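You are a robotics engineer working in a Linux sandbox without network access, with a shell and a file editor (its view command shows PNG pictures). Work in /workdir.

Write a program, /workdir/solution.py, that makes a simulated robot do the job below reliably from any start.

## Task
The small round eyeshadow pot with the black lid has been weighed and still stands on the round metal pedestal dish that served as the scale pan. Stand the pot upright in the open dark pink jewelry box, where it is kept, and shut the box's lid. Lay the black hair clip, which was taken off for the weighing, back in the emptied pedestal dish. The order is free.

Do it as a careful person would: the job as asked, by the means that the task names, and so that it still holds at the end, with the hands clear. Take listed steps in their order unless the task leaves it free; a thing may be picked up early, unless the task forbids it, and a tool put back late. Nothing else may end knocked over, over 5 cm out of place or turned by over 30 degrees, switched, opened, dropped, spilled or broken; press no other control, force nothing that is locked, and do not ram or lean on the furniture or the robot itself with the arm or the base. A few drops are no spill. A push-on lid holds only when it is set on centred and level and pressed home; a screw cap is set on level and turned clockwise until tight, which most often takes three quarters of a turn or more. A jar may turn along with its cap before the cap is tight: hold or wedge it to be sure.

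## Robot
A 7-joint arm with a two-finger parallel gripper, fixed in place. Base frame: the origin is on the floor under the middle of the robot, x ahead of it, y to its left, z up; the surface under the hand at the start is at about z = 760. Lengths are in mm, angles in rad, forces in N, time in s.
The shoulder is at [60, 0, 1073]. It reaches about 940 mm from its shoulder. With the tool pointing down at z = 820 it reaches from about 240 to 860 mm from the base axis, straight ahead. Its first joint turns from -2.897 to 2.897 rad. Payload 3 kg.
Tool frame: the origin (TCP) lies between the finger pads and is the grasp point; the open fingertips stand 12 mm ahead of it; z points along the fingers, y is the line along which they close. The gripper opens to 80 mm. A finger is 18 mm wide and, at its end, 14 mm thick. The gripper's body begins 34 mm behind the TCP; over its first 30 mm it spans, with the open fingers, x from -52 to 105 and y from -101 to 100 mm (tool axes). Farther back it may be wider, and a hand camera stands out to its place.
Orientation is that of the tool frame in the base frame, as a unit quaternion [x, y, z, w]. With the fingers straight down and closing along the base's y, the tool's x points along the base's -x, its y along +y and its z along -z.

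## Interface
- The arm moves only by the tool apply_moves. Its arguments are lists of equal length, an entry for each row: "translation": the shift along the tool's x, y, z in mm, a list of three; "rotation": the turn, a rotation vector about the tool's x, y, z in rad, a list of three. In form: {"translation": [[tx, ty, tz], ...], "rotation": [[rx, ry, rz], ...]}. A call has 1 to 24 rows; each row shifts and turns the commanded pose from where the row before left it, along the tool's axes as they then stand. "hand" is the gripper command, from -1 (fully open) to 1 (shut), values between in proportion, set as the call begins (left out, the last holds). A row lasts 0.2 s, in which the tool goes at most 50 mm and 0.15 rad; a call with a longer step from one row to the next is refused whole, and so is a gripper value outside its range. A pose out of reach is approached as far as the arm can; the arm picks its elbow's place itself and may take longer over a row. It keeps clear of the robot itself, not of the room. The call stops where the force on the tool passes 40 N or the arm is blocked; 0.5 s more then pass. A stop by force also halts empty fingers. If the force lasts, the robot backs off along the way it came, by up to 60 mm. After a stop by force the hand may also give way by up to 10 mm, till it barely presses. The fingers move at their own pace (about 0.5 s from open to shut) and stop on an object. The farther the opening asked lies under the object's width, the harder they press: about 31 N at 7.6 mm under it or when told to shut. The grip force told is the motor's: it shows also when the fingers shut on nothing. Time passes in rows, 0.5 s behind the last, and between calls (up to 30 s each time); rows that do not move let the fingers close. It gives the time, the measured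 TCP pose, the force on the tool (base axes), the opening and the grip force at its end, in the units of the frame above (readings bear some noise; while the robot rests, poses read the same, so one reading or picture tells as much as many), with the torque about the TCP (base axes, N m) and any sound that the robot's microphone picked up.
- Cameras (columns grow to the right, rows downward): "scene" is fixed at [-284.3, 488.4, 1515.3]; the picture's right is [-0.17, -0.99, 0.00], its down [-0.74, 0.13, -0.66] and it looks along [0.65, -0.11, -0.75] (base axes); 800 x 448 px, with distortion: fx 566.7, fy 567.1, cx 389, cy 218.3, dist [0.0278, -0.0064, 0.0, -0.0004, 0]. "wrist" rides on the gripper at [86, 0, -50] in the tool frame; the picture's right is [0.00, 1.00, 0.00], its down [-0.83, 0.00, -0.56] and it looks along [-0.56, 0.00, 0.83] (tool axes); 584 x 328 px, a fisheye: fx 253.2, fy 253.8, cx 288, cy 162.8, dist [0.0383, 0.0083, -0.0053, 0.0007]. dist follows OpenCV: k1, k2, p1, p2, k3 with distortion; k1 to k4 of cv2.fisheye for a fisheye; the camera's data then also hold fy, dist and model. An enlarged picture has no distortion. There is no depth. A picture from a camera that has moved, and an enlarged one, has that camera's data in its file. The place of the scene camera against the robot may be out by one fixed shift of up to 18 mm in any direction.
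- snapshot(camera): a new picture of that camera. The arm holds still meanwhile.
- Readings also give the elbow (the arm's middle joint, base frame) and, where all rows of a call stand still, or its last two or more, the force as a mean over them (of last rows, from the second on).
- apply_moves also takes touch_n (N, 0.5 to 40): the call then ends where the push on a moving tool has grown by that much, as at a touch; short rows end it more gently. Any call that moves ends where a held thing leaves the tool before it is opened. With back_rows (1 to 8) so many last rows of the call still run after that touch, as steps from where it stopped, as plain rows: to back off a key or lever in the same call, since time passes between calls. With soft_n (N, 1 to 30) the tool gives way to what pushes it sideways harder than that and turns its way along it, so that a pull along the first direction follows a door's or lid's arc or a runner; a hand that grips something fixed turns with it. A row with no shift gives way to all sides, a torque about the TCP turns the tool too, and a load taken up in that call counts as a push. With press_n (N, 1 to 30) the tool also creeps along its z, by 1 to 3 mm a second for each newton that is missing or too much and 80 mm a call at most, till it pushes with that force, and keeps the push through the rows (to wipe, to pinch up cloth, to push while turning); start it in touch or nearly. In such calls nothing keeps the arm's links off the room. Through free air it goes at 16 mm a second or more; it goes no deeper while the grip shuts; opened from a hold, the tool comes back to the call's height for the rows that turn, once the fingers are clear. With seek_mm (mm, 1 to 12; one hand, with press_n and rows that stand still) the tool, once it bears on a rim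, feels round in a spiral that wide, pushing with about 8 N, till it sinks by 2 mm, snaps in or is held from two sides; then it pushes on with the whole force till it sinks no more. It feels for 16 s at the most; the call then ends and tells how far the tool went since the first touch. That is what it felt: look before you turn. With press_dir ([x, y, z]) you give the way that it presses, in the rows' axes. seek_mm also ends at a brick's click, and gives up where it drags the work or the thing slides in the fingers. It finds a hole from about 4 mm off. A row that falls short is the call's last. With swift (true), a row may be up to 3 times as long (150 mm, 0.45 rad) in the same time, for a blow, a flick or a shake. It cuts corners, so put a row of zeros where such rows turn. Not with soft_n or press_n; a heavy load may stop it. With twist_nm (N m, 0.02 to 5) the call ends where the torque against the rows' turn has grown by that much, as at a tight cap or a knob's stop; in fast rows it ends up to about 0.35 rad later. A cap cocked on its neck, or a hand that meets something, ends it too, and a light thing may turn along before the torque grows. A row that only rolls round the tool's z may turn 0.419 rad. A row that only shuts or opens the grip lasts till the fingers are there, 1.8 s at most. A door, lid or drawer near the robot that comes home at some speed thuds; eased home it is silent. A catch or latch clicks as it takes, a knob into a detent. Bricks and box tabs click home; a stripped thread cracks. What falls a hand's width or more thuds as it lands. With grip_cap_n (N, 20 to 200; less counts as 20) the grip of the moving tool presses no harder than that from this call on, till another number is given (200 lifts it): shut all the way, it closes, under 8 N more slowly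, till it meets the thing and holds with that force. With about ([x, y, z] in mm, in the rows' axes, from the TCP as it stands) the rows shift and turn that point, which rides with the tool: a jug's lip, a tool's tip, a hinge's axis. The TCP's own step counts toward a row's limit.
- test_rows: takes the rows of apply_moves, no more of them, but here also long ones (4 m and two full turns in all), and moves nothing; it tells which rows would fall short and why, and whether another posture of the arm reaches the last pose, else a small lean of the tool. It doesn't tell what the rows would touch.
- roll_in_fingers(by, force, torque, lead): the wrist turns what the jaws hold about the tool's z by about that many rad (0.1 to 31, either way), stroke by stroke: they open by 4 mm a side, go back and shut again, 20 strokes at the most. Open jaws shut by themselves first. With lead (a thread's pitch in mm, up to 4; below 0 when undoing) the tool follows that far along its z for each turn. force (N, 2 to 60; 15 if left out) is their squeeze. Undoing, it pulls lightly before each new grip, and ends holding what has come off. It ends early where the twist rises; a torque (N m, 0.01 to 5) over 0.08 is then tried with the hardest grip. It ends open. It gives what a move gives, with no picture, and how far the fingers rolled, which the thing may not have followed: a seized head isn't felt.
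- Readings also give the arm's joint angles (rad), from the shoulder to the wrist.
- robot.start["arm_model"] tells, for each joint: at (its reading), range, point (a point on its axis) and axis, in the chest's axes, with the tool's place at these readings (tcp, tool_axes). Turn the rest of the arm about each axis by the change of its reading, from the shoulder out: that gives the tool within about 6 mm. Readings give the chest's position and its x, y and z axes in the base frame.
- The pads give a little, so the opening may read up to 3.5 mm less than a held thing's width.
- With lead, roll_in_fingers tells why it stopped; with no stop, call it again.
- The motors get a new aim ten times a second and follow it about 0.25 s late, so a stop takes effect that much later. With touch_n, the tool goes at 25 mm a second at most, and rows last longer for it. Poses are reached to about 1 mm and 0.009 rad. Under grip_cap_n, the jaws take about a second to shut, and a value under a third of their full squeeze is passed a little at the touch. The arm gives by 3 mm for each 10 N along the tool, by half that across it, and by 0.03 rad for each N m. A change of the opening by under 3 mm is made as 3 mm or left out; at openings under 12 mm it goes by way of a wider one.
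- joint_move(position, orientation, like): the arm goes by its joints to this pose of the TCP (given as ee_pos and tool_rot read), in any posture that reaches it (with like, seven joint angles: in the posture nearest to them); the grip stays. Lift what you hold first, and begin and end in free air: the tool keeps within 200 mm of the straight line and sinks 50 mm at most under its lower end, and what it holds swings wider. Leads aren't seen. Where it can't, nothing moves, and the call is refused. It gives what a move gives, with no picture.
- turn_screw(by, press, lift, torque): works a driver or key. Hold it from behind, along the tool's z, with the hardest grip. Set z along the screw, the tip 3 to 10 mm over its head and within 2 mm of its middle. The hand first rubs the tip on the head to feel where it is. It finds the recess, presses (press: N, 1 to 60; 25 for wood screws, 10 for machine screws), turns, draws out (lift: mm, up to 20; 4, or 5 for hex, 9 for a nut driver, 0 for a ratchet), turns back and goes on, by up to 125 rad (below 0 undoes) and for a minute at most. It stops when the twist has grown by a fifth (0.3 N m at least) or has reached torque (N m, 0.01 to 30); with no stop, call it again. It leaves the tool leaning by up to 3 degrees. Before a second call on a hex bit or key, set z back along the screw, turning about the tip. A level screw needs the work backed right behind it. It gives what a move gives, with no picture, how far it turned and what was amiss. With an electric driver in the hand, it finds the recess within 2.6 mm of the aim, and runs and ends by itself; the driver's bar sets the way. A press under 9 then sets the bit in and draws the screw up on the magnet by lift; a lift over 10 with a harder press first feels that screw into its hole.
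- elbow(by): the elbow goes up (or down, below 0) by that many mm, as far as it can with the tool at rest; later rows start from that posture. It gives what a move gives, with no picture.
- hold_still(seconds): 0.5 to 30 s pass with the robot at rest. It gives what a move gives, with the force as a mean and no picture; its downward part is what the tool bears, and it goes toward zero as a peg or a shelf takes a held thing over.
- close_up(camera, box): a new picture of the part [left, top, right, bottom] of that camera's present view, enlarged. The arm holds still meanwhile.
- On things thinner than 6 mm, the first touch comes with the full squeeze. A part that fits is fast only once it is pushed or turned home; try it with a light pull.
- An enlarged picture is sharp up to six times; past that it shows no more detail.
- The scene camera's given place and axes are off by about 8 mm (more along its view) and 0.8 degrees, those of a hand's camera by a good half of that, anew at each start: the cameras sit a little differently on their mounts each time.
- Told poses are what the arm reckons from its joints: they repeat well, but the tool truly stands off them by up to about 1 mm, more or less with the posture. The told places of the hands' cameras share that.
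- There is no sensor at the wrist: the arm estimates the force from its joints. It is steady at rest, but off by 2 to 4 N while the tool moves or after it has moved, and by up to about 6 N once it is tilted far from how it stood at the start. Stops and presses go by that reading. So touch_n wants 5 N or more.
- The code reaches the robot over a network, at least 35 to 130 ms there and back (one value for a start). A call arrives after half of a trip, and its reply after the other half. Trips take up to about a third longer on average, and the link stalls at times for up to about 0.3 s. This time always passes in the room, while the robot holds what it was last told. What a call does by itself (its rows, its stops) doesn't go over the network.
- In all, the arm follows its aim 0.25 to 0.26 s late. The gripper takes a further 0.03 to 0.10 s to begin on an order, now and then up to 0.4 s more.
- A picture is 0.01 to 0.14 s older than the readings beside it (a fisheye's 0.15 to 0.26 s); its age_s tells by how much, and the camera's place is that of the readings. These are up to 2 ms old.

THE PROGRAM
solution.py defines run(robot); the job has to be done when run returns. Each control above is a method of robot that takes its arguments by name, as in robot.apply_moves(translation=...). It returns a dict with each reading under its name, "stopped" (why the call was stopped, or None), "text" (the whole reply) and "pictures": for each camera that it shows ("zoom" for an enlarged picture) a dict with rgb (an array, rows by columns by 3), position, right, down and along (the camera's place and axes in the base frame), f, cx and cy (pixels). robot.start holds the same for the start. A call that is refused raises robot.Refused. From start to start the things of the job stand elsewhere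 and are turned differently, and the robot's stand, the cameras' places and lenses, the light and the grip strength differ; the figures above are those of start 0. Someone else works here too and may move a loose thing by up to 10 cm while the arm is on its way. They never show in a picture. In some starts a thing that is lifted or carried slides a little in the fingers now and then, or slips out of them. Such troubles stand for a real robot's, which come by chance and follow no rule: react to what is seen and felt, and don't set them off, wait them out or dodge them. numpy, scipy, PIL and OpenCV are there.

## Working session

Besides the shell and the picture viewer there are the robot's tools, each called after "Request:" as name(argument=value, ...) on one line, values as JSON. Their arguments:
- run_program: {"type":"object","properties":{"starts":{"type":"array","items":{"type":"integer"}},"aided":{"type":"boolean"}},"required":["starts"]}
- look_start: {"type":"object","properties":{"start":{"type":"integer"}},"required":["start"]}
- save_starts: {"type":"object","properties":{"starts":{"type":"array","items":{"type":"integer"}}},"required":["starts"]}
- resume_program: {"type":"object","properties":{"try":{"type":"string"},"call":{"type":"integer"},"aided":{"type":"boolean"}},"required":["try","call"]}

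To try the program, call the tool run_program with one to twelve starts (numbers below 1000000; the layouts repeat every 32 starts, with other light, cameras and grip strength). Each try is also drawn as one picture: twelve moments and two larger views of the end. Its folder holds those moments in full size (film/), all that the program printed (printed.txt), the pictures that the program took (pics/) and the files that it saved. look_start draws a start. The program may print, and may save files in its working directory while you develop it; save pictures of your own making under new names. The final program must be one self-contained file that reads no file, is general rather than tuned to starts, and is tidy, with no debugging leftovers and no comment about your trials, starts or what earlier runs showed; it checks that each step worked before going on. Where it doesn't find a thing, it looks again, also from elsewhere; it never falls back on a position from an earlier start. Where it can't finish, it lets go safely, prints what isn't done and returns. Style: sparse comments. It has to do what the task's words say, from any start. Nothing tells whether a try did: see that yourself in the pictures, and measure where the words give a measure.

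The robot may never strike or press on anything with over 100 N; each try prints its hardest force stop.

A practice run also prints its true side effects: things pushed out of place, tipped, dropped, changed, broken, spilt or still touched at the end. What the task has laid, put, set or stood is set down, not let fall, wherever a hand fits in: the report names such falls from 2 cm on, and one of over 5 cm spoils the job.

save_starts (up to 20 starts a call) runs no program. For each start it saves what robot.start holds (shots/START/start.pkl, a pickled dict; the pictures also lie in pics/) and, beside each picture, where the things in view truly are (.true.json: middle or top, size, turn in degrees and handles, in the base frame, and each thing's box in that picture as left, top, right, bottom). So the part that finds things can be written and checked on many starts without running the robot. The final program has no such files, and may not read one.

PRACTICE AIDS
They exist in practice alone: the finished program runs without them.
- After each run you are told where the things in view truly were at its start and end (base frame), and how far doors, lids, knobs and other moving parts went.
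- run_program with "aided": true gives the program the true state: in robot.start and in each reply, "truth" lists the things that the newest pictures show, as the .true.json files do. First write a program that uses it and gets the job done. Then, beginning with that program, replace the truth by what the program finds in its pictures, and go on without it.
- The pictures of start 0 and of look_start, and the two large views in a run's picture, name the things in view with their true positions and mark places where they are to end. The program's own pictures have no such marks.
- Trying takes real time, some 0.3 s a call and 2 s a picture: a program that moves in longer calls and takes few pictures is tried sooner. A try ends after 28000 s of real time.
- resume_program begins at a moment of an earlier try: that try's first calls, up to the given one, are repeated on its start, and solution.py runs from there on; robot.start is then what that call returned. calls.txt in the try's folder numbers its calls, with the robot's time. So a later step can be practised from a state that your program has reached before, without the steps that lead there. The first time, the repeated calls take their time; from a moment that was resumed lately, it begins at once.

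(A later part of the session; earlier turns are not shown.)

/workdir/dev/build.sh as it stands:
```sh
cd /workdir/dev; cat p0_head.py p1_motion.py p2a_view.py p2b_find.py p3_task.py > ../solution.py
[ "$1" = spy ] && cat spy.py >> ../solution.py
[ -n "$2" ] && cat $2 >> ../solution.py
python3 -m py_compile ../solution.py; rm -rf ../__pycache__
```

```bash
cd /workdir/dev; cat p2a_view.py p2b_find.py
```

```text
# ---------------------------------------------------------------- pictures

class View:
    """A picture with its camera; mount corrects the camera's place (mm) and turn in its own axes."""

    def __init__(self, picture, hidden=NO_LOAD, mount=np.zeros(6)):
        self.picture, self.rgb = picture, np.asarray(picture['rgb'], np.float32)
        self.focal = np.array([picture['f'], picture.get('fy', picture['f'])])
        self.middle = np.array([picture['cx'], picture['cy']])
        self.size = np.array(self.rgb.shape[1::-1])
        self.fisheye = picture.get('model') == 'fisheye'
        self.dist = np.array(picture.get('dist', np.zeros(5)), float)
        self.remount(mount)
        clear = np.ones(self.rgb.shape[:2], np.uint8)
        for ball in hidden:
            away = length(ball[:3] - self.position)
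            if (ball[:3] - self.position) @ self.axes[:, 2] > 0.4 * away:
                spot, edge = self.project([ball[:3], ball[:3] + (ball[3] + 4) * self.axes[:, 0]])
                cv2.circle(clear, spot.round().astype(int).tolist(), int(length(edge - spot)), 0, -1)
        if self.fisheye:
            pixels = np.indices(clear.shape)[::-1].transpose(1, 2, 0)
            clear[length(pixels - (self.size - 1) / 2) > 0.48 * self.size[0]] = 0
        self.clear = clear

    def remount(self, mount):
        told = camera_axes(self.picture)
        self.position, self.axes = self.picture['position'] + told @ mount[:3], told @ rotation(mount[3:])
        return self

    def bend(self, radius):
        """From the tangent (or, for a fisheye, the angle) off the axis to the picture's radius."""
        terms = self.dist[:4] if self.fisheye else self.dist[[0, 1, 4]]
        return radius * np.polyval([*terms[::-1], 1], radius ** 2)

    def project(self, points):
        p = (np.asarray(points) - self.position) @ self.axes
        across = length(p[..., :2]) + 1e-9
        angle = np.minimum(np.arctan2(across, p[..., 2]), 1.5 if self.fisheye else 1.0)
        radius = self.bend(angle if self.fisheye else np.tan(angle))
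        return self.middle + self.focal * p[..., :2] * (radius / across)[..., None]

    def rays(self, pixels):
        flat = (np.asarray(pixels, float) - self.middle) / self.focal
        radius = bent = length(flat) + 1e-9
        for _ in range(8):
            radius = radius * bent / self.bend(radius)
        angle = radius if self.fisheye else np.arctan(radius)
        own = np.concatenate([flat * (np.sin(angle) / bent)[..., None], np.cos(angle)[..., None]], -1)
        return own @ self.axes.T

    def on_level(self, pixels, z):
        rays = self.rays(pixels)
        return self.position + rays * ((z - self.position[2]) / np.minimum(rays[..., 2], -1e-3))[..., None]

    def sample(self, points):
        """The log colours at a table of points, and which of these are in plain sight."""
        pixels = self.project(points).astype(np.float32)
        colours = cv2.remap(self.rgb, pixels, None, cv2.INTER_LINEAR, borderMode=cv2.BORDER_REPLICATE)
        return np.log(colours + 8), cv2.remap(self.clear, pixels, None, cv2.INTER_NEAREST) > 0


def level_grid(centre, half, cell):
    steps = np.arange(-round(half / cell), round(half / cell) + 1) * cell
    return centre + steps[None, :, None] * X + steps[:, None, None] * Y


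def ray_gap(origin, rays, low, high):
    """How far rays pass outside a block (below zero: through it)."""
    half, offset = np.subtract(high, low) / 2, origin - np.add(high, low) / 2
    normals = np.cross(rays[:, None], np.eye(3))
    normals /= length(normals)[..., None] + 1e-9
    gaps = (np.abs(normals @ offset) - np.abs(normals) @ half).max(1)
    return np.where(rays @ offset < 0, gaps, 200.0)


def box_gaps(box, origin, rays):
    """How far rays pass outside the body and the lid, whose rounded edges make them look smaller."""
    origin, rays, lid = box.local(origin), rays @ turned(Z, box.yaw), turned(Y, -box.lid)
    body, slab = np.array([*BOX_HALF, BOX_RIM]) - 1.5, np.array([LID_LENGTH, BOX_HALF[1], LID_THICK - 2])
    return (ray_gap(origin, rays, body * (-1, -1, 0), body),
            ray_gap((origin - HINGE) @ lid, rays @ lid, [1, -BOX_HALF[1], 1.5], slab))


# ---------------------------------------------------------------- finding the box

class PinkPatch:
    """The box's part of a picture, as rays through its outline and through the area round it."""

    def __init__(self, view, mask):
        self.view, self.middle = view, np.argwhere(mask)[:, ::-1].mean(0)
        contours = cv2.findContours(mask.astype(np.uint8), cv2.RETR_EXTERNAL, cv2.CHAIN_APPROX_NONE)[0]
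        rim = np.vstack([contour[:, 0] for contour in contours])
        rim = rim[cv2.erode(view.clear, np.ones((7, 7)), borderValue=0)[rim[:, 1], rim[:, 0]] > 0]
        self.rim = view.rays(rim[::1 + len(rim) // 300])
        around = (ndimage.distance_transform_edt(~mask) < 0.5 * np.sqrt(mask.sum())) & (view.clear > 0)
        rows, columns = np.random.default_rng(0).permutation(np.argwhere(around))[:4000].T
        self.area, self.pink = view.rays(np.column_stack([columns, rows])), mask[rows, columns]
        self.bluish = np.log(view.rgb[rows, columns] + 8) @ [-1, 0, 1]

    def fit(self, box, scales, stiffness):
        origin, first = self.view.position, np.array([*box.foot[:2], 100 * box.yaw, 100 * box.lid])
        blur = 0.3 * length(box.foot + BOX_RIM * Z - origin) / self.view.focal[0]

        def make(x):
            return Box(on_table(x), x[2] / 100, np.clip(x[3] / 100, 0, LID_OPEN))

        def misses(x, scale):
            gaps = (np.minimum(*box_gaps(make(x), origin, self.rim)) + blur) / scale
            return np.r_[gaps / np.sqrt(1 + gaps ** 2), stiffness * (x - first), x[3] - 100 * make(x).lid]

        x = first
        for scale in scales:
            x = optimize.least_squares(misses, x, args=(scale,), x_scale=10.0, ftol=1e-3, max_nfev=25).x
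        return make(x)

    def match(self, box):
        """How well the box covers the pink (up to 1), with its lid on the bluer part."""
        body, lid = box_gaps(box, self.view.position, self.area)
        inside = np.minimum(body, lid) < 0
        wrong = (self.pink & ~inside).sum() + 0.5 * (inside & ~self.pink).sum()
        lid_only, body_only = self.pink & (lid < 0) & (body > 0), self.pink & (body < 0) & (lid > 0)
        swapped = (min(lid_only.sum(), body_only.sum()) > 20
                   and self.bluish[lid_only].mean() < self.bluish[body_only].mean())
        return 1 - wrong / max(self.pink.sum(), 1) - 0.1 * swapped

    def centred(self, yaw, lid):
        box = Box(on_table(self.view.on_level(self.middle, TABLE + BOX_RIM)), yaw, lid)
        drop = TABLE + BOX_RIM - self.view.position[2]
        for _ in range(3):
            inside = np.minimum(*box_gaps(box, self.view.position, self.area)) < 0
            if inside.any():
                seen, told = (self.area[part].mean(0) for part in (self.pink, inside))
                box.foot = on_table(box.foot + drop * (seen / min(seen[2], -0.1) - told / min(told[2], -0.1)))
        return box

    def search(self, yaws, lids):
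        tries = sorted((self.centred(yaw, lid) for yaw, lid in product(yaws, lids)), key=self.match)
        return max((self.fit(box, (15, 4, 2), 0.004) for box in tries[-6:]), key=self.match)


def pink_patch(view, near=None):
    """Near a known place even faintly pink faces count; elsewhere they would take in the walls."""
    pinkness = np.log(cv2.GaussianBlur(view.rgb, (0, 0), 0.8) + 8) @ [1, -1.9, 0.9]
    mask = (pinkness > (0.62 if near is None else 0.33)) & (view.clear > 0)
    if near is not None:
        rays = view.rays(np.argwhere(mask)[:, ::-1])
        mask[mask.copy()] = length(np.cross(rays, near + BOX_RIM * Z - view.position)) < 270
    mask = cv2.morphologyEx(mask.astype(np.uint8), cv2.MORPH_OPEN, np.ones((3, 3)))
    labels, count = ndimage.label(cv2.dilate(mask, np.ones((11, 11))))
    sizes = ndimage.sum(mask * np.clip(pinkness - 0.5, 0, 0.5), labels, range(count + 1))
    if sizes.max() < 300:
        return None
    patch = PinkPatch(view, ndimage.binary_fill_holes((labels == sizes.argmax()) & (mask > 0)))
    return patch if len(patch.rim) > 40 else None


# ---------------------------------------------------------------- finding the dish

def trace_ring(view, centre, size, reaches):
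    """Fits a level circle to the dark-to-light steps near it; returns its centre and its points."""
    spokes, radius = circle(1.0, 72), size
    sigma = max(0.4, 0.7 * length(centre - view.position) / view.focal[0]) / 0.2
    for reach in reaches:
        radii = radius + np.arange(-reach - 2, reach + 2.01, 0.2)
        points = centre + spokes[:, None] * radii[:, None]
        colours, clear = view.sample(points)
        light = np.exp(colours[..., :2]).mean(-1)
        steps = ndimage.gaussian_filter1d(light / light.mean(1, keepdims=True), sigma, order=1, mode='nearest')
        steps *= 2.5 * sigma * (np.abs(radii - radius) <= reach)
        edge = points[range(72), steps.argmax(1)][clear.all(1) & (steps.max(1) > 0.2)]
        if len(edge) < 12:
            return centre, edge
        fit = optimize.least_squares(lambda x: np.r_[length(edge[:, :2] - x[:2]) - x[2], [x[2] - size] * 3],
                                     [*centre[:2], radius], loss='soft_l1', f_scale=reach / 8)
        centre, radius = np.array([*fit.x[:2], centre[2]]), fit.x[2]
    return centre, edge[np.abs(fit.fun[:-3]) < 0.4 * reaches[-1]]


def ring_mean(value, radius, cell, count=48):
    """For each cell of a grid, the mean over a ring round it of the map value(outward direction)."""
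    total = 0
    for out in circle(1.0, count):
        votes = value(out).astype(np.float32)
        shift = np.column_stack([np.eye(2), -out[:2] * radius / cell])
        total = total + cv2.warpAffine(votes, shift, votes.shape[::-1])
    return total / count


def slopes(colours, clear):
    clear = ndimage.binary_erosion(clear, iterations=2)[..., None]
    return [2.5 * clear * ndimage.gaussian_filter(colours, (1, 1, 0), order=order)
            for order in ((0, 1, 0), (1, 0, 0))]


def dish_votes(view, points, cell):
    """For each point of a level grid, how much of a dark dish's rim is seen round it."""
    colours, clear = view.sample(points)
    dx, dy = (slope[..., :2].mean(-1) for slope in slopes(colours, clear))
    size = np.hypot(dx, dy) + 1e-6
    votes = ring_mean(lambda out: np.minimum(size / 0.35, 1)
                      * np.clip(((dx * out[0] + dy * out[1]) / size - 0.85) / 0.1, 0, 1), DISH_RADIUS, cell)
    floor, wall, table = (ring_mean(lambda _: colours[..., 1], radius, cell, 16) for radius in (30, 60, 80))
    return votes * np.clip((table - np.minimum(floor, wall) + 0.2) / 0.6, 0, 1)


def dish_places(views):
    """The likeliest places of the dish; the views may disagree by a few centimetres."""
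    points = level_grid((TABLE + DISH_RIM) * Z, FAR + 100, 4.0)
    maps = [dish_votes(view, points, 4.0) * view.sample(points)[1] * in_reach(points) for view in views]
    wide = [ndimage.maximum_filter(votes, 21) for votes in maps]
    total = np.max([votes * (1.1 + sum(wide) - own) for votes, own in zip(maps, wide)], 0)
    for _ in range(2):
        if total.max() > 0.55:
            place = points.reshape(-1, 3)[total.argmax()]
            total[length(points - place) < 90] = 0
            yield on_table(place)


def dish_rim(view, near, half):
    """The dish's foot and the points seen of its rim, or None."""
    points = level_grid(near + DISH_RIM * Z, half + DISH_RADIUS + 20, 2.0)
    votes = dish_votes(view, points, 2.0)
    centre, edge = trace_ring(view, points.reshape(-1, 3)[votes.argmax()], DISH_RADIUS, (5, 2.5))
    return (on_table(centre), edge) if votes.max() > 0.45 and len(edge) > 30 else None


def calibrate(rims, foot):
    """The hand camera's mount and the dish's foot, from the rim's pixels in several views."""
    def misses(x):
        rings = [length(view.remount(x[:6]).on_level(pixels, TABLE + DISH_RIM)[:, :2] - x[6:8]) - x[8]
                 for view, pixels in rims]
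        return np.concatenate([x[:3] / 3, x[3:6] / 0.005, (x[8:] - DISH_RADIUS) / 0.4, 0.6 * np.concatenate(rings)])

    fit = optimize.least_squares(misses, [*np.zeros(6), *foot[:2], DISH_RADIUS],
                                 x_scale=[1, 1, 1, 0.004, 0.004, 0.004, 1, 1, 1])
    if np.std(fit.fun[7:]) > 0.6:
        raise Trouble('the views of the dish do not agree')
    return fit.x[:6], on_table(fit.x[6:])


# ---------------------------------------------------------------- finding the pot

def pot_edges(pot, eye):
    """Points on the edges that show of the pot, and the way that these run."""
    if pot.level:
        spokes = circle(21.6 if pot.up[2] > 0 else 20.4, 48)
        return pot.centre + POT_HEIGHT / 2 * Z + spokes, np.cross(Z, spokes) / 20
    sight, spokes = eye - pot.centre, pot.ring(1.0, 28)
    side = np.cross(pot.up, sight) / length(np.cross(pot.up, sight))
    points = [pot.centre + step * pot.up + sign * radius * side
              for step, radius in ((-9, 21.1), (-3, 21.1), (4, 21.9), (9, 21.9)) for sign in (-1, 1)]
    ways = [pot.up] * len(points)
    for step, radius in ((12.3, 22.0), (0.7, 21.6), (-12.7, 20.4)):
        seen = spokes[(spokes @ sight > 30) | (step * (sight @ pot.up) > 400)]
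        points += [*(pot.centre + step * pot.up + radius * seen)]
        ways += [*np.cross(pot.up, seen)]
    return np.array(points), np.array(ways)


class PotSearch:
    """Slides the pot's edges over a picture, on the surface through a point and near that point."""
    CELL, WAYS = 0.8, 16

    def __init__(self, view, floor, half):
        self.eye, self.floor, self.half = view.position, floor, half
        points = level_grid(floor + 20 * Z, half + 42, self.CELL)
        colours, clear = view.sample(points)
        dx, dy = slopes(colours, clear)
        broad = np.hypot(*map(length, slopes(ndimage.gaussian_filter(colours, (2.5, 2.5, 0)), clear)))
        size = np.hypot(length(dx), length(dy)) + 1e-6
        sharp = np.clip((size - 1.1 * broad) / 0.025 - 0.2, 0, 1)
        shares = [(length(dy * x - dx * y) / size) ** 2 for x, y, _ in circle(1.0, 2 * self.WAYS)[:self.WAYS]]
        self.edges = np.float32(sharp * np.clip((np.array(shares) - 0.65) / 0.25, -0.4, 1))
        self.green = ndimage.gaussian_filter(colours[..., 1], 2)
        self.red = ndimage.gaussian_filter(colours[..., 0], 2) - self.green
        self.corner = points[0, 0]

    def on_plane(self, points):
        rays = points - self.eye
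        return (self.eye + rays * (self.corner - self.eye)[2] / rays[:, 2:] - self.corner) / self.CELL

    def mean(self, layers, points, shifts):
        """The mean of each point's layer at that point, for a grid of shifts."""
        firsts, seconds = (self.on_plane(points + shift) for shift in shifts[0, :2])
        return np.mean([cv2.warpAffine(layer, np.array([[step, 0, u], [0, step, v]]), shifts.shape[:2],
                                       flags=cv2.INTER_LINEAR | cv2.WARP_INVERSE_MAP)
                        for layer, (u, v, _), step in zip(layers, firsts, (seconds - firsts)[:, 0])], 0)

    def match(self, pot, half, step):
        """The pot's best place within half of this one, with a score up to 1."""
        shifts = level_grid(0 * Z, half, step)
        points, ways = pot_edges(pot, self.eye)
        runs = self.on_plane(points + ways) - self.on_plane(points)
        bins = np.round(np.arctan2(runs[:, 1], runs[:, 0]) / np.pi * self.WAYS).astype(int) % self.WAYS
        scores = self.mean([self.edges[i] for i in bins], points, shifts)
        if not pot.level:
            spokes = pot.ring(POT_RADIUS, 24)
            ridge = pot.centre + spokes[np.argsort(spokes @ (pot.centre - self.eye))[:7]]
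            body, lid = (self.mean([self.red] * 7, ridge + along * pot.up, shifts) for along in (-6, 7))
            scores *= np.clip(0.4 + (body - lid) / 0.25, 0, 1)
        if self.floor[2] == TABLE:
            top, table = (self.mean([self.green] * 8, pot.centre + 12 * Z + circle(radius, 8), shifts)
                          for radius in (10, 36))
            scores *= np.clip((table - top) / 0.4, 0, 1)
        return scores.max(), Pot(pot.centre + shifts.reshape(-1, 3)[scores.argmax()], pot.up)

    def matches(self, pots, half, step):
        return sorted((self.match(pot, half, step) for pot in pots), key=lambda pair: -pair[0])

    def level(self):
        pots = [Pot(self.floor + POT_HEIGHT / 2 * Z, up) for up in (Z, -Z)]
        score, pot = self.matches(pots, self.half, self.CELL)[0]
        return score, Pot(pot.centre, Z)

    def on_side(self):
        """Lying, the pot slopes a little, since its lid is wider than its body."""
        pots = [Pot(self.floor + 21 * Z, up) for up in circle(np.cos(0.07), 60) + np.sin(0.07) * Z]
        pots = [Pot(pot.centre, turned(Z, turn) @ pot.up) for _, pot in self.matches(pots, self.half, 1.2)[:4]
                for turn in np.radians([-2, 0, 2])]
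        return self.matches(pots, 2.4, 0.6)[0]


def pot_sightings(view, floor, half):
    """The pot near this point of a surface, level or else on its side, as a (misfit, pot) pair."""
    search = PotSearch(view, floor, half)
    score, pot = search.level()
    if score < 0.65:
        score, pot = max((score, pot), search.on_side(), key=lambda pair: pair[0])
    if score > 0.52:
        yield 1 - score, pot


def pot_hints(view, near):
    """Dark patches of the pot's size on the table, as (misfit, pot) pairs; nearer ones fit better."""
    points = level_grid(on_table(near) + 20 * Z, 320, 3.0)
    colours, clear = view.sample(points)
    green = np.where(clear, colours[..., 1], np.nan)
    inner = np.max([np.roll(green, step, (1, 0)) for step in circle(3, 8)[:, :2].round().astype(int)], 0)
    outer = np.array([np.roll(green, step, (1, 0)) for step in circle(12, 16)[:, :2].round().astype(int)])
    votes = ndimage.gaussian_filter(np.nan_to_num(np.clip((outer - inner - 0.15) / 0.3, 0, 1)).mean(0), 1)
    away = length(points - points[len(points) // 2, len(points) // 2])
    peaks = (votes == ndimage.maximum_filter(votes, 15)) & (votes > 0.55) & (away < 280) & in_reach(points)
    return [(misfit, Pot(place, Z)) for misfit, place in zip((away / 500 - votes)[peaks], points[peaks])]


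# ---------------------------------------------------------------- finding the clip

@dataclass
class Blob:
    centre: np.ndarray
    yaw: float
    long: float
    wide: float
    fill: float
    contrast: float


def dark_blobs(view, centre, half, cell, span):
    """Patches on a level plane that are darker than all round them and narrower than span."""
    def disc(width):
        return cv2.getStructuringElement(cv2.MORPH_ELLIPSE, (int(width / cell) | 1,) * 2)

    points = level_grid(centre, half, cell)
    colours, clear = view.sample(points)
    light = cv2.GaussianBlur(colours[..., :2].mean(-1), (0, 0), 0.6)
    darkness = cv2.morphologyEx(light, cv2.MORPH_BLACKHAT, disc(span))
    clear = ndimage.binary_erosion(clear, iterations=2)
    for level in (0.3, 0.45, 0.6, 0.8, 1.0, 1.3):
        mask = cv2.morphologyEx((darkness > level).astype(np.uint8), cv2.MORPH_CLOSE, disc(5))
        mask = cv2.morphologyEx(ndimage.binary_fill_holes(mask).astype(np.uint8), cv2.MORPH_OPEN, disc(4))
        for contour in cv2.findContours(mask, cv2.RETR_EXTERNAL, cv2.CHAIN_APPROX_NONE)[0]:
            columns, rows = contour[:, 0].T
            (u, v), sides, angle = cv2.minAreaRect(contour)
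            wide, long = cell * (np.sort(sides) + 0.5)
            if 30 < long < 90 and clear[rows, columns].all():
                inside = cv2.drawContours(np.zeros_like(mask), [contour], 0, 1, -1) > 0
                yield Blob(points[0, 0] + cell * (u * X + v * Y), np.radians(angle + 90 * (sides[0] < sides[1])),
                           long, wide, cv2.contourArea(contour) / max(np.prod(sides), 1), np.median(darkness[inside]))


def clip_sightings(view, floor, half, cell):
    """Clip-shaped dark patches on the surface through this point, as (misfit, clip) pairs."""
    for blob in dark_blobs(view, floor + CLIP_HEIGHT / 2 * Z, half, cell, 30):
        ray = blob.centre - view.position
        slant = np.abs(ray @ turned(Z, blob.yaw) / ray[2]) * CLIP_HEIGHT * 0.7
        blur = cell + ray @ ray / abs(ray[2]) / view.focal[0]
        flat, on_side = (abs(blob.wide - wide - slant[1]) / (3 + blur) + max(fill - blob.fill, 0) / 0.15
                         for wide, fill in ((CLIP_WIDTH, 0.8), (CLIP_HEIGHT + 1, 0.65)))
        misfit = (abs(blob.long - CLIP_LENGTH - slant[0]) / (4 + blur) + min(flat, on_side + 0.4)
                  + max(0.9 - blob.contrast, 0) / 0.4)
        if misfit < 2.0 and in_reach(blob.centre):
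            yield misfit, Clip(blob.centre, blob.yaw)


# ---------------------------------------------------------------- taking pictures

def likeliest(sightings):
    """The things sighted, best first and each place once."""
    things = []
    for _, thing in sorted(sightings, key=lambda pair: pair[0]):
        if all(length(thing.centre - other.centre) > 45 for other in things):
            things.append(thing)
    return things


class Eyes:
    def __init__(self, robot, arm):
        self.robot, self.arm, self.mount = robot, arm, np.zeros(6)
        self.lens = View(robot.start['pictures']['wrist'])

    def hand_view(self, picture):
        balls = np.vstack([PALM[PALM[:, 0] < 40], finger_balls(self.arm.gap), self.arm.load])
        balls[:, :3] = self.arm.position + balls[:, :3] @ self.arm.axes.T
        return View(picture, balls, self.mount)

    def scene(self):
        return View(self.robot.snapshot(camera='scene')['pictures']['scene'])

    def wide(self):
        return self.hand_view(self.robot.snapshot(camera='wrist')['pictures']['wrist'])

    def close(self, centre, radius):
        """An enlarged picture of this level circle."""
        arm = self.arm
        own = ((centre + circle(radius, 12) - arm.position) @ arm.axes - arm.lens) @ arm.lens_axes
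        pixels = self.lens.project(self.lens.position + own @ self.lens.axes.T)
        low, high = np.maximum(pixels.min(0), 0), np.minimum(pixels.max(0), self.lens.size)
        if (high - low).min() < 24:
            return self.wide()
        reply = self.robot.close_up(camera='wrist', box=[int(edge) for edge in (*low, *high)])
        return self.hand_view(reply['pictures']['zoom'])
```

```bash
cd /workdir/dev; sed -n 1,330p p3_task.py
```

```text
# ---------------------------------------------------------------- ways to do each step

POT_GAP = 59.0
# The grasp point stands this far above the pot's top, so that the fingers hold its lid.
POT_GRIP = 1.0
TURNING = np.radians(np.arange(-30, 51, 5))


def from_above(poses, *distances, back=Z):
    return np.stack([shifted(poses, distance * back) for distance in distances], 1)


def ways_back(room, thing, axes, slant):
    """Straight up or back along the fingers, and the cost of taking the thing out that way."""
    back = np.where(slant[:, None], -axes[..., 2], Z)
    clear = np.min([room(thing.balls()[:, :3] + distance * back[:, None]) for distance in (20, 45, 70)], (0, 2))
    return back, 3 * slant + 10 * np.clip(5 - clear, 0, 10)


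def backward(stroke):
    """The way back along a stroke, for each millimetre of height."""
    return (stroke[0] - stroke[-1])[:3] / (stroke[0] - stroke[-1])[2]


def turn_cost(arm, poses):
    return np.abs(arm.unwound(poses[:, None])[:, 0, 3] - arm.pose[3])


def viewing(arm, room, target, watch, height, yaw=None):
    """Hand poses about this high over the table from which its camera sees the watched points."""
    turn, pitch, back, rise = grid(np.radians(np.arange(0, 360, 20)), np.radians([0, -15, 15]),
                                   (0, 60, 120), (0, 50, 110))
    place = on_table(target) + (height + rise)[:, None] * Z - back[:, None] * heading(turn)
    poses = make_pose(place, hand_axes(turn, pitch))
    costs = 2 * turn_cost(arm, poses) if yaw is None else 10 * np.abs(wrap(turn - yaw))
    costs += 20 * np.abs(pitch) + back / 30 + rise / 10 + np.maximum(length(place[:, :2]) - 700, 0) / 5
    return Task(poses[:, None], costs, [room], np.vstack([hand_balls(arm.gap), arm.load]), 15, 30, watch)


def upright_pitch(up):
    """The hand's pitch at which a pot with this axis (in the hand's axes) stands upright."""
    return np.arctan2(up[..., 0], -up[..., 2])


def pitches_for_box(arm, room):
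    """The cost of standing the pot in the box, for each pitch at which it may be taken."""
    costs = {}
    for pitch in np.radians([0, -7, 7, -14, 14, -21, 21]):
        up = Z @ hand_axes(0.0, pitch)
        best = arm.rank(pot_setting(room, Pot(-up * (POT_GRIP + POT_HEIGHT / 2), up), [pitch]), count=1)
        costs[pitch] = best[0][0] if best else 200.0
        if costs[pitch] < 10:
            break
    return costs


def pot_gripping(arm, room, pot, pitch_costs):
    """By its top if it is level; on its side across its axis, so that the hand can right it."""
    if pot.level:
        yaws, alongs, rises = np.radians(np.arange(0, 360, 10)), [0], [POT_HEIGHT / 2 + POT_GRIP]
    else:
        yaws, alongs, rises = np.arctan2(pot.up[1], pot.up[0]) + np.array([0, np.pi]), (5, -2), (1, 4, 7)
    yaw, pitch, roll, along, rise, slant = grid(yaws, pitch_costs, np.radians([0, -12, 12, -18, 18]),
                                                alongs, rises, (0, 1))
    axes = hand_axes(yaw, pitch, roll)
    poses = make_pose(pot.centre + np.outer(along, pot.up) + np.outer(rise, Z), axes)
    needed = upright_pitch(pot.up @ axes)
    back, costs = ways_back(room, pot, axes, slant)
    costs += (np.array([pitch_costs[key] for key in pitch]) + 40 * np.abs(roll) + (rise - along) / 3
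              + 25 * np.abs(needed - np.clip(needed, *TURNING[[0, -1]])) + turn_cost(arm, poses))
    return Task(from_above(poses, 75, 50, 25, 0, back=back), costs, [room], hand_balls(POT_GAP), 1.5, 8, pot.top())


def pot_righting(arm, room, held):
    """Sets the pot in the middle of the dish, turned as far toward upright as the hand can."""
    yaw, pitch = grid(np.radians(np.arange(0, 360, 15)), TURNING)
    axes = hand_axes(yaw, pitch)
    tilt, height = stance(axes @ held.up)
    poses = make_pose(room.dish + (DISH_FLOOR + height[:, None]) * Z - axes @ held.centre, axes)
    return Task(from_above(poses, 60, 30, 0), 40 * tilt + turn_cost(arm, poses), [room], hand_balls(POT_GAP), 2, 6)


def pot_setting(room, held, pitches):
    """The hand is longer than the box, so it rolls until one end dips in and the pot's edge is down."""
    box = room.box
    flip, roll, pitch, out, along, drop = grid(
        (0, np.pi), np.radians([0, -10, 10, -14, 14, -18, 18]), pitches,
        (-28, -14, 0, 10, 20, 30), (30, 36, 42, 47), (0, 3, 6, 9, 12, 16, 22, 30))
    axes = hand_axes(box.yaw + flip, pitch, roll)
    tilt, height = stance(axes @ held.up)
    height += drop
    side = np.where(roll * np.cos(flip) > 0, -1, 1)
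    centre = box.world(np.stack([out, along * side, BOX_WALL + height], -1))
    poses = make_pose(centre - axes @ held.centre, axes)
    fall = height - POT_HEIGHT / 2
    costs = (fall + drop) / 2 + 2 * np.maximum(fall - 15, 0) + 100 * np.maximum(tilt - 0.37, 0)
    return Task(from_above(poses, 110, 70, 30, 0), costs, [room], hand_balls(55), 3, 6)


def lid_pushing(arm, room):
    """Shut fingers go behind the lid's free edge and follow its arc, leaning out where it is far."""
    box = room.box
    yaw, lean, along, depth = grid(np.radians(np.arange(0, 360, 20)) + box.yaw,
                                   np.radians([0, 15, 28, 38, 46]), (0, -45, 45, -75, 75), (17, 9))
    on_tab = (along == 0) & (depth < 17)
    spots = np.column_stack([LID_LENGTH + TAB_LENGTH * on_tab - depth, along, np.full(len(yaw), LID_THICK + 45)])
    outward = np.cross(heading(arm.model.bearing(box.foot)), Z)
    boxes = [replace(box, lid=angle) for angle in np.linspace(box.lid, max(box.lid - 1.0, 0.1), 6)]
    reaches = np.array([length(state.on_lid(spots) - arm.model.points[0]) for state in boxes])
    leans = lean * np.maximum(1 - (reaches.max(0) - reaches) / 140, 0)
    steps, fingers = [], finger_balls(0)
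    for state, leaning in zip(boxes, leans):
        axes = turned(outward, leaning) @ hand_axes(yaw)
        poses = make_pose(state.on_lid(spots + np.outer(10 * np.sin(leaning), X)) - TIP * axes[..., 2], axes)
        normal = state.on_lid(Z) - state.on_lid(0 * Z)
        for _ in range(5):
            poses = shifted(poses, -hand_clearance(state.lid_distance, poses, fingers)[:, None] * normal)
        if not steps:
            behind = shifted(poses, 14 * normal)
            steps = [shifted(behind, 45 * Z), shifted(behind, 22 * Z), behind]
        steps.append(poses)
    steps.append(shifted(steps[-1], 40 * Z))
    strokes = np.stack(steps, 1)
    strokes[..., 3] = np.unwrap(strokes[..., 3])
    rooms = [replace(room, box=state) for state in boxes[:1] * 3 + boxes + boxes[-1:]]
    costs = 12 * lean + np.abs(along) / 25 + (17 - depth) / 2 + turn_cost(arm, steps[0])
    return Task(strokes, costs, rooms, PALM, 6, 20)


def lid_pressing(arm, room):
    yaw, lean, along = grid(np.radians(np.arange(0, 360, 30)) + room.box.yaw, np.radians([0, 10, 20, 30]),
                            (0, -35, 35))
    outward = np.cross(heading(arm.model.bearing(room.box.foot)), Z)
    axes = turned(outward, lean) @ hand_axes(yaw)
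    spots = np.column_stack([np.full(len(yaw), LID_LENGTH - 18), along, np.full(len(yaw), LID_THICK)])
    poses = make_pose(replace(room.box, lid=0.0).on_lid(spots), axes)
    poses = shifted(poses, -TIP * axes[..., 2] + 10 * np.sin(lean)[:, None] * Z)
    costs = 25 * lean + np.abs(along) / 15 + turn_cost(arm, poses)
    return Task(from_above(poses, 70, 25, 0), costs, [room], PALM, 5, 20)


def clip_gripping(arm, room, clip, span):
    """By its sides, if need be askew, so that it turns into the jaws; or, with its length as span, by its ends."""
    skews, alongs = (np.arange(-40, 41, 10), (0, -7, 7)) if span < CLIP_LENGTH else ((80, 90, 100), [0])
    flip, skew, pitch, along, slant = grid((0, np.pi), np.radians(skews), np.radians(np.arange(-36, 49, 12)),
                                           alongs, (0, 1))
    axes = hand_axes(clip.yaw + flip + skew, pitch)
    # Pitched fingers pinch the clip with their lower corners.
    corner = 9 * np.clip(pitch / 0.6, -1, 1)
    tips = (clip.centre + np.outer(along, heading(clip.yaw))
            + np.outer((10 - np.abs(corner)) * np.sin(np.abs(pitch)) - CLIP_HEIGHT / 2, Z))
    poses = make_pose(tips - TIP * axes[..., 2] + corner[:, None] * axes[..., 0], axes)
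    back, costs = ways_back(room, clip, axes, slant)
    costs += 15 * np.abs(skew - skew.mean()) + 12 * np.abs(pitch) + np.abs(along) / 3 + turn_cost(arm, poses)
    # The fingertips go down till they touch the surface, so they are left out.
    balls = hand_balls(span + 25)
    return Task(from_above(poses, 105, 70, 35, 0, back=back), costs, [replace(room, floor=TABLE - 50)],
                balls[balls[:, 2] < 6], 4, 15, clip.outline())


def clip_laying(arm, room, grip):
    """At the lean that took the clip, or at less if the dish has no room for that."""
    yaw, share = grid(np.radians(np.arange(0, 360, 15)), (1, 0.65))
    axes = rotation(np.outer(share, [*grip.stroke[-1, 4:], 0])) @ hand_axes(grip.stroke[-1, 3])
    axes = turned(Z, yaw) @ axes
    poses = make_pose(room.dish + (DISH_FLOOR + CLIP_HEIGHT / 2) * Z - axes @ grip.thing.centre, axes)
    costs = 30 * (1 - share) + turn_cost(arm, poses)
    return Task(from_above(poses, 45, 25, 0), costs, [room], PALM, 5, 20, dish_ring(room.dish))


# ---------------------------------------------------------------- the job

SIGHT = 275.0
ALONG_PADS = X + Z
# Turn about the robot, distance from it, and the camera's heading from straight outward.
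LOOKOUTS = ((0, 450, 0), (0, 600, 1.6), (0, 600, -1.6), (-0.4, 500, 0), (0.4, 500, 0),
            (-0.7, 560, -1.0), (0.7, 560, 1.0))


@dataclass
class Grip:
    """A thing in the hand's axes, the opening that held it and the stroke that took it."""
    thing: object
    gap: float
    stroke: np.ndarray


class Job:
    def __init__(self, robot):
        self.arm = Arm(robot)
        self.eyes = Eyes(robot, self.arm)
        self.room = Room()
        self.ahead = min(self.arm.model.bearing(self.arm.pose), HOME[0])
        self.pot = self.clip = self.pot_width = None
        self.grip = self.laid = None
        self.bound_for_box = self.latched = False

    # Moving

    def look_at(self, target, watch, height=SIGHT, yaw=None):
        self.arm.approach(self.room, viewing(self.arm, self.room, target, watch, height, yaw))

    def line_up(self, plan, look):
        """Goes to the start of the best stroke and looks again; returns the corrected stroke."""
        for _ in range(4):
            task = plan()
            index = self.arm.approach(self.room, task)
            try:
                look()
            except Trouble:
                # What the hand's camera cannot see from here stays as it was seen before.
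                if task.watch is None or self.arm.unseen(self.room, self.arm.pose[None], task.watch)[0] < 0.3:
                    raise
            stroke = plan().strokes[index]
            change = stroke[-1] - task.strokes[index, -1]
            if length(change[:3]) < 6 and abs(wrap(change[3])) < 0.08:
                return stroke
        raise Trouble('the thing does not stay where it was seen')

    def lower(self, stroke, spare=0.0):
        """Follows the stroke down till a touch; returns how far above its end the hand stopped."""
        if self.arm.move([*stroke[:-1], shifted(stroke[-1], 5 * backward(stroke))], step=10, touch_n=8)['arrived']:
            self.arm.move(shifted(stroke[-1], -spare * backward(stroke)), step=1.5, touch_n=6)
        return self.arm.position[2] - stroke[-1, 2]

    def rise_to(self, z, back=Z):
        for _ in range(3):
            left = z - self.arm.pose[2]
            if left > 3:
                self.arm.move([shifted(self.arm.pose, height * back) for height in (min(left, 4), left)], step=12)

    def let_go(self, gap, stroke):
        self.arm.set_gap(gap)
        self.grip, self.arm.load = None, NO_LOAD
        self.rise_to(stroke[0, 2], backward(stroke))

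    def close_on(self, stroke, low, high, spare=0.0):
        """Goes down and shuts the fingers on something of this width."""
        self.laid, opening = None, self.arm.gap
        short = self.lower(stroke, spare)
        if self.arm.reply['stopped']:
            # Fingers that shut while they touch would drag the dish along.
            self.arm.move(shifted(self.arm.pose, 0.8 * Z))
        if short > 3.5 or not low < self.arm.set_gap(0) < high or self.arm.reply['stopped']:
            self.let_go(opening, stroke)
            raise Trouble('the fingers did not get hold of the thing')

    def lift(self, thing, stroke):
        self.grip, self.arm.load = Grip(thing, self.arm.gap, stroke), thing.balls()
        self.rise_to(self.arm.pose[2] + 45, backward(stroke))
        self.check_hold()

    def check_hold(self):
        if self.grip and self.arm.gap < 0.6 * self.grip.gap:
            self.grip, self.arm.load = None, NO_LOAD
            raise Trouble('the thing slipped out of the fingers')

    def release(self, gap, stroke):
        self.check_hold()
        self.laid = self.arm.position + self.arm.axes @ self.grip.thing.centre
        self.let_go(gap, stroke)

    # Looking

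    def outlooks(self):
        """Pictures from where the hand is, then from other places."""
        yield [self.eyes.scene(), self.eyes.wide()]
        for turn, distance, yaw in LOOKOUTS:
            try:
                self.look_at(distance * heading(self.ahead + turn), None, SIGHT + 60, self.ahead + turn + yaw)
            except Trouble:
                self.check_hold()
                continue
            yield [self.eyes.wide()]

    def box_from(self, view, near=None):
        """Takes the box's state from this picture if it shows that well."""
        patch, last = pink_patch(view, near), self.room.box
        if patch is None:
            return False
        if last is None or last.lid > 1.5:
            box = patch.search(np.radians(np.arange(0, 360, 15)), [LID_OPEN])
        else:
            box = patch.search(last.yaw + np.radians([-40, -20, 0, 20, 40]), [0.04, 0.8, 1.3, LID_OPEN])
        if patch.match(box) < (0.6 if near is None else 0.8) or not in_reach(box.foot):
            return False
        self.room.box = box
        return True

    def measure_box(self):
        for turn in (None, 1.6, 1.6):
            box = self.room.box
            self.look_at(box.foot, box.corners(), SIGHT + 15, turn and self.arm.pose[3] + turn)
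            if self.box_from(self.eyes.wide(), box.foot) and length(self.room.box.foot - box.foot) < 40:
                return True
        return False

    def find_box(self):
        if self.room.box is not None and self.measure_box():
            return
        for views in self.outlooks():
            if any(self.box_from(view) for view in views) and self.measure_box():
                return
        raise Trouble('the box is not in sight')

    def check_box(self):
        """From close by the box is only partly seen, so it is measured anew if it seems to have moved."""
        known = self.room.box
        patch = pink_patch(self.eyes.wide(), known.foot)
        if patch is not None:
            seen = patch.fit(known, (8, 2), 0.05)
            if patch.match(seen) > 0.75 and length(seen.corners() - known.corners()).max() < 10:
                return
        self.rise_to(TABLE + 200)
        self.find_box()

    def see_dish(self):
        """Looks from where the hand is; returns the picture and the rim's pixels."""
        view = self.eyes.close(self.room.dish + DISH_RIM * Z, DISH_RADIUS + 25)
        seen = dish_rim(view, self.room.dish, 25)
        if seen is None:
            view = self.eyes.wide()
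            seen = dish_rim(view, self.room.dish, 120)
        if seen is None:
            raise Trouble('the dish is not where it was')
        self.room.dish = seen[0]
        return view, view.project(seen[1])

    def view_dish(self, yaw=None):
        self.look_at(self.room.dish, dish_ring(self.room.dish), SIGHT, yaw)
```

```bash
cd /workdir/dev; sed -n 331,620p p3_task.py; cat ../runs/039_start188/log.txt | cut -c1-200 | tail -32
```

```text
        return self.see_dish()

    def find_dish(self):
        known = [] if self.room.dish is None else [self.room.dish]
        for self.room.dish in chain(known, (place for views in self.outlooks() for place in dish_places(views))):
            try:
                return self.view_dish()
            except Trouble:
                self.check_hold()
        self.room.dish = known[0] if known else None
        raise Trouble('the dish is not in sight')

    def in_dish(self, clip):
        return length(clip.centre - self.room.dish - DISH_FLOOR * Z) < 45

    def floor_under(self, point):
        if self.room.box.covers(point):
            return on_table(point) + (BOX_RIM + LID_THICK if self.latched else BOX_WALL) * Z
        in_dish = length((point - self.room.dish)[:2]) < DISH_RADIUS and point[2] > TABLE + DISH_FLOOR - 10
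        return on_table(point) + in_dish * DISH_FLOOR * Z

    def pots_at(self, point, half):
        return pot_sightings(self.eyes.close(point, half + 27), self.floor_under(point), half)

    def see_pot(self):
        """A pot on its side shows too little of its outline from close by, so it stays as seen from above."""
        if self.pot.level:
            view = self.eyes.close(self.pot.centre, 55)
            score, pot = PotSearch(view, self.floor_under(self.pot.centre), 28).level()
            if score < 0.46:
                raise Trouble('the pot is not where it was')
            self.pot.centre = pot.centre

    def pots_in_dish(self):
        view, _ = self.find_dish()
        return pot_sightings(view, self.room.dish + DISH_FLOOR * Z, 36)

    def pots_in_box(self):
        self.find_box()
        box = self.room.box
        view = self.eyes.close(box.foot + BOX_WALL * Z, 125)
        return [pair for along in (-48, 0, 48) for pair in pot_sightings(view, box.world([0, along, BOX_WALL]), 42)
                if box.covers(pair[1].centre)]

    def pot_places(self):
        """Dark patches on the table, and the ground that the dish hides from above."""
        last = self.room.dish if self.pot is None else self.pot.centre
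        hidden = sorted(self.room.dish + circle(85, 6), key=self.room.box.body_distance)
        for views in self.outlooks():
            hints = likeliest(pair for view in views for pair in pot_hints(view, last))
            yield from [hint.centre for hint in hints if self.room(hint.centre) > 0][:2] + hidden

    def pot_searches(self):
        """Looks where the pot was put, then in the dish and the box, then all over the table."""
        if self.laid is not None:
            sightings = list(self.pots_at(self.laid, 28))
            self.find_box()
            yield sightings
        yield self.pots_in_dish()
        yield self.pots_in_box()
        checked = []
        for place in map(on_table, self.pot_places()):
            if not self.room.box.covers(place) and all(length(place - other) > 25 for other in checked):
                checked.append(place)
                with suppress(Trouble):
                    self.look_at(place, Pot(place + POT_HEIGHT / 2 * Z, Z).top(), 190)
                    yield self.pots_at(place, 50)

    def find_pot(self):
        for sightings in self.pot_searches():
            for self.pot in likeliest(sightings):
                return
        raise Trouble('the pot is not in sight')

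    def see_clip(self):
        floor = self.clip.centre - CLIP_HEIGHT / 2 * Z
        seen = likeliest(clip_sightings(self.eyes.close(self.clip.centre, 55), floor, 60, 0.6))
        if not seen:
            raise Trouble('the clip is not where it was')
        turn = wrap(2 * (seen[0].yaw - self.clip.yaw)) / 2
        self.clip = Clip(seen[0].centre, self.clip.yaw + turn)

    def clip_places(self):
        if self.clip is not None:
            view, _ = self.find_dish()
            yield from likeliest(pair for pair in clip_sightings(view, self.room.dish + DISH_FLOOR * Z, 70, 0.6)
                                 if self.in_dish(pair[1]))
        lid = self.room.box.foot + (BOX_RIM + LID_THICK) * Z
        for views in self.outlooks():
            sightings = []
            for view in views:
                sightings += clip_sightings(view, TABLE * Z + 500 * heading(self.ahead), 560, 1.5)
                sightings += [pair for pair in clip_sightings(view, lid, 130, 1.5)
                              if self.latched and self.room.box.covers(pair[1].centre)]
            yield from [clip for clip in likeliest(sightings) if self.room(clip.centre) > 0][:2]

    def find_clip(self):
        for self.clip in self.clip_places():
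            with suppress(Trouble):
                if self.laid is None or length(self.clip.centre - self.laid) > 15:
                    self.look_at(self.clip.centre, self.clip.outline(), self.clip.centre[2] - TABLE + 170)
                    self.see_clip()
                return
        raise Trouble('the clip is not in sight')

    # The steps; each tells whether its aim is met, and is called again if not.

    def survey(self):
        if self.arm.model.bearing(self.arm.pose) > 1.5:
            self.arm.go_home()
        if self.room.box is None:
            self.find_box()
        self.find_dish()
        outward = self.arm.model.bearing(self.room.dish)
        rims = [self.view_dish(outward + turn) for turn in (-1.3, 0.2, 1.7)]
        self.eyes.mount, self.room.dish = calibrate(rims, self.room.dish)
        self.find_box()
        self.ahead = self.arm.model.bearing((self.room.box.foot + self.room.dish) / 2)
        return True

    def direct_pitches(self):
        """The pitches and their costs if the pot can be taken so that it goes straight into the box."""
        if self.pot.upright:
            costs = pitches_for_box(self.arm, self.room)
            if self.arm.rank(pot_gripping(self.arm, self.room, self.pot, costs), count=1):
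                return costs
        return None

    def take_pot(self):
        """The pot's lid is wider than its body, so the opening tells if it stands upside down."""
        arm, direct = self.arm, self.direct_pitches()
        pitch_costs = direct or dict(zip(TURNING, 4 * np.abs(TURNING)))
        arm.set_gap(POT_GAP)
        stroke = self.line_up(lambda: pot_gripping(arm, self.room, self.pot, pitch_costs), self.see_pot)
        self.close_on(stroke, 39, 49)
        self.pot_width = self.pot_width or arm.gap
        if self.pot.upright and arm.gap < self.pot_width - 1:
            self.pot.up = -Z
            self.let_go(POT_GAP, stroke)
            self.take_pot()
        else:
            self.bound_for_box = bool(direct)
            up = self.pot.up @ arm.axes * ALONG_PADS
            self.lift(Pot((self.pot.centre - arm.position) @ arm.axes * ALONG_PADS, up / length(up)), stroke)

    def right_pot(self):
        task = pot_righting(self.arm, self.room, self.grip.thing)
        stroke = task.strokes[self.arm.approach(self.room, task)]
        self.check_hold()
        if not -8 < self.lower(stroke, 9) < 12:
            raise Trouble("the pot did not meet the dish's floor")
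        self.release(POT_GAP, stroke)

    def set_pot_in_box(self):
        held = self.grip.thing
        pitches = upright_pitch(held.up) + np.radians([0, -6, 6])
        stroke = self.line_up(lambda: pot_setting(self.room, held, pitches), self.check_box)
        self.check_hold()
        if self.lower(stroke) > 9:
            raise Trouble('the hand met something on its way into the box')
        self.release(55, stroke)

    def stow_pot(self):
        if self.grip:
            self.find_box()
            self.find_dish()
        else:
            self.find_pot()
            if self.pot.level and self.room.box.covers(self.pot.centre):
                if self.laid is None:
                    print('The pot fell into the box, too deep to be taken again; it may be upside down.')
                return True
            self.take_pot()
        if self.bound_for_box:
            self.set_pot_in_box()
        else:
            self.right_pot()
        return False

    def shut_lid(self):
        arm = self.arm
        arm.set_gap(0)
        self.find_box()
        if self.room.box.lid > 0.2:
            stroke = self.line_up(lambda: lid_pushing(arm, self.room), self.check_box)
            if not arm.move(stroke[:3], step=10, touch_n=8)['arrived']:
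                raise Trouble('the hand met something behind the lid')
            self.room.box = replace(self.room.box, lid=1.2)
            arm.shunned.append(arm.goal)
            arm.move(stroke[3:], step=8, touch_n=25)
            self.rise_to(stroke[2, 2] + 30)
            return False
        stroke = self.line_up(lambda: lid_pressing(arm, self.room), self.check_box)
        if self.lower(stroke, 4) > 12:
            raise Trouble('the hand met something above the lid')
        reply = arm.reply
        for _ in range(12):
            if 'click' in reply['text'] or reply['ft_force'][2] > 32:
                break
            reply = arm.move(shifted(arm.pose, -2.5 * Z))
        self.latched = 'click' in reply['text']
        if not self.latched:
            self.rise_to(stroke[1, 2])
            self.latched = abs(self.lower(stroke[1:], 4)) < 2.2
        self.rise_to(stroke[0, 2])
        return self.latched

    def clip_span(self):
        """The clip's width or else its length, whichever the hand has room to grip; or None."""
        for span in (CLIP_WIDTH, CLIP_LENGTH):
            if self.arm.rank(clip_gripping(self.arm, self.room, self.clip, span), count=1):
                return span
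        return None

    def take_clip(self):
        arm, span = self.arm, self.clip_span() or CLIP_WIDTH
        arm.set_gap(span + 25)
        stroke = self.line_up(lambda: clip_gripping(arm, self.room, self.clip, span), self.see_clip)
        self.close_on(stroke, 4, span + 5, spare=4)
        centre = (self.clip.centre - arm.position) @ arm.axes * ALONG_PADS
        self.lift(Clip(centre, np.pi / 2 if arm.gap > 30 else 0.0), stroke)

    def lay_clip(self):
        if self.grip:
            self.find_dish()
        else:
            self.find_clip()
            if self.in_dish(self.clip):
                if self.laid is not None:
                    return True
                if not self.clip_span():
                    print('The clip fell into the dish, too near its wall to be taken again.')
                    return True
            self.take_clip()
        stroke = self.line_up(lambda: clip_laying(self.arm, self.room, self.grip), self.see_dish)
        self.check_hold()
        if not -3.5 < self.lower(stroke, 4) < 10:
            raise Trouble("the clip did not meet the dish's floor")
        self.release(self.arm.gap + 14, stroke)
        return False

    def attempt(self, step, tries=16):
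        self.laid = None
        for _ in range(tries):
            try:
                if step():
                    return True
            except (Trouble, ValueError, self.arm.robot.Refused) as trouble:
                print(f'{step.__name__}: {trouble}')
                self.arm.shunned.append(self.arm.goal)
                self.recover()
        self.put_back()
        return False

    def recover(self):
        self.rise_to(TABLE + 170)
        if twist(self.arm.joints) > 0.4:
            self.rise_to(TABLE + 330)
            self.arm.go_home()
        with suppress(Trouble):
            self.check_hold()

    def put_back(self):
        """Sets a thing that is still held down where it was taken, or else on what lies below."""
        if self.grip:
            arm, stroke = self.arm, self.grip.stroke
            try:
                arm.approach(self.room, Task(stroke[None], np.zeros(1), [self.room], PALM, 0, 1))
            except Trouble:
                stroke = np.array([arm.pose, shifted(arm.pose, (TABLE + TIP - arm.pose[2]) * Z)])
            self.lower(stroke)
            self.let_go(arm.gap + 14, stroke)


def run(robot):
    job = Job(robot)
    found = job.attempt(job.survey, 5)
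    stowed = found and job.attempt(job.stow_pot)
    shut = stowed and job.attempt(job.shut_lid)
    laid = stowed and job.attempt(job.lay_clip)
    job.rise_to(TABLE + 220)
    for done, what in ((stowed, 'the pot is not in the box'), (shut, "the box's lid is not shut"),
                       (laid, 'the clip is not in the dish')):
        if not done:
            print(f'Not done: {what}.')
[18 t31] see_dish [458.5 376.3] 68
[18 t31] find_pot Pot(centre=array([458.5, 377.9, 846.5]), up=array([0., 0., 1.]))
[21 t36] see_pot Pot(centre=array([459.3, 377.1, 846.5]), up=array([0., 0., 1.]))
[23 t41] lower short 0.6 at [459.3 377.1 860.6] [120.   0.   0.] gap 58.9 f [1.3, 0.0, 1.3]
[24 t42] close_on 44.1 z 860.6
[27 t51] check_box None [201.4 654.7] 170.3 lid 100
[29 t58] lower short -0.1 at [175.6 621.4 797.2] [ -9.7 -17.7   3. ] gap 44.1 f [0.8, -1.1, 1.1]
[31 t62] stow_pot False
[34 t65] box_from True [200.4 655.2] 170.0 lid 100
[34 t65] find_pot Pot(centre=array([174.9, 613.9, 777.5]), up=array([0., 0., 1.]))
[34 t65] stow_pot True
[37 t69] box_from True [200.2 654.7] 170.0 lid 100
[39 t73] check_box None [200.2 654.7] 170.0 lid 100
[42 t85] shut_lid False
[45 t89] box_from True [200.6 654.9] 170.3 lid 2
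[47 t92] check_box None [200.6 654.9] 170.3 lid 2
call 49 stopped in row 4: the force on the tool changed by as much as was asked; the commanded pose now lies on the ro
[49 t97] lower short 4.8 at [154.6 662.1 878.8] [-9.4 -0.4 -0.1] gap 0.0 f [0.3, -1.0, 3.8]
call 53 heard: click
[55 t104] shut_lid True
[59 t109] see_clip [271.2 450.6 763.5] 63
[62 t114] see_clip [271.8 450.5 763.5] 63
call 64 stopped in row 5: the force on the tool passed its limit at 40 N (the readings are from after the stop); the c
[64 t121] lower short 0.5 at [272.2 450.7 772.5] [63.9 -0.2  0. ] gap 35.9 f [0.4, -1.9, 1.4]
[66 t123] close_on 9.8 z 773.5
[69 t129] see_dish [457.6 375.2] 49
call 71 stopped in row 7: the force on the tool changed by as much as was asked; the commanded pose now lies on the ro
[71 t134] lower short 0.7 at [457.4 374.9 848.2] [48.5  0.  -0. ] gap 7.0 f [0.4, -0.6, -0.2]
[73 t137] lay_clip False
[75 t139] see_dish [458.2 376.4] 58
[75 t139] lay_clip True
cpu 12.574303933 calls 75
```

```bash
cd /workdir; bash dev/build.sh; wc -l solution.py; awk 'length>118{print FILENAME": "FNR": "length}' solution.py; python3 -m pyflakes solution.py 2>&1 | head; python3 - <<'E'
import ast,re,collections
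s=open('/workdir/solution.py').read(); t=ast.parse(s)
names=set()
for n in ast.walk(t):
    if isinstance(n,(ast.FunctionDef,ast.ClassDef)): names.add(n.name)
    if isinstance(n,ast.Name) and isinstance(n.ctx,ast.Store): names.add(n.id)
    if isinstance(n,ast.Attribute) and isinstance(n.ctx,ast.Store): names.add(n.attr)
    if isinstance(n,ast.alias): names.add(n.asname or n.name)
print([n for n in names if len(re.findall(r'\b'+re.escape(n)+r'\b',s))<2])
E
grep -n "open(\|pickle\|truth\|print(" solution.py; ls runs/039_start188; ls runs/039_start188/pics | head -40; grep -l 'passed its limit' runs/03[2-9]*/log.txt
```

```text
1563 solution.py
python3.13: No module named pyflakes
['__call__']
1449:                    print('The pot fell into the box, too deep to be taken again; it may be upside down.')
1510:                    print('The clip fell into the dish, too near its wall to be taken again.')
1527:                print(f'{step.__name__}: {trouble}')
1563:            print(f'Not done: {what}.')
calls.txt
film
film.png
joints.txt
log.txt
pics
printed.txt
solution.py
w002.pkl
w004.pkl
w006.pkl
w008.pkl
w010.pkl
w012.pkl
w014.pkl
w016.pkl
w018.pkl
w021.pkl
w027.pkl
w032.pkl
w034.pkl
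w037.pkl
w039.pkl
w045.pkl
w047.pkl
w057.pkl
w059.pkl
w062.pkl
w069.pkl
w075.pkl
000_scene.json
000_scene.png
000_wrist.json
000_wrist.png
001_scene.json
001_scene.png
002_wrist.json
002_wrist.png
004_wrist.json
004_wrist.png
005_scene.json
005_scene.png
006_wrist.json
006_wrist.png
008_zoom.json
008_zoom.png
011_zoom.json
011_zoom.png
014_zoom.json
014_zoom.png
016_zoom.json
016_zoom.png
019_wrist.json
019_wrist.png
021_zoom.json
021_zoom.png
025_zoom.json
025_zoom.png
033_wrist.json
033_wrist.png
040_zoom.json
040_zoom.png
042_wrist.json
042_wrist.png
046_wrist.json
046_wrist.png
048_wrist.json
048_wrist.png
057_wrist.json
057_wrist.png
runs/039_start188/log.txt
```

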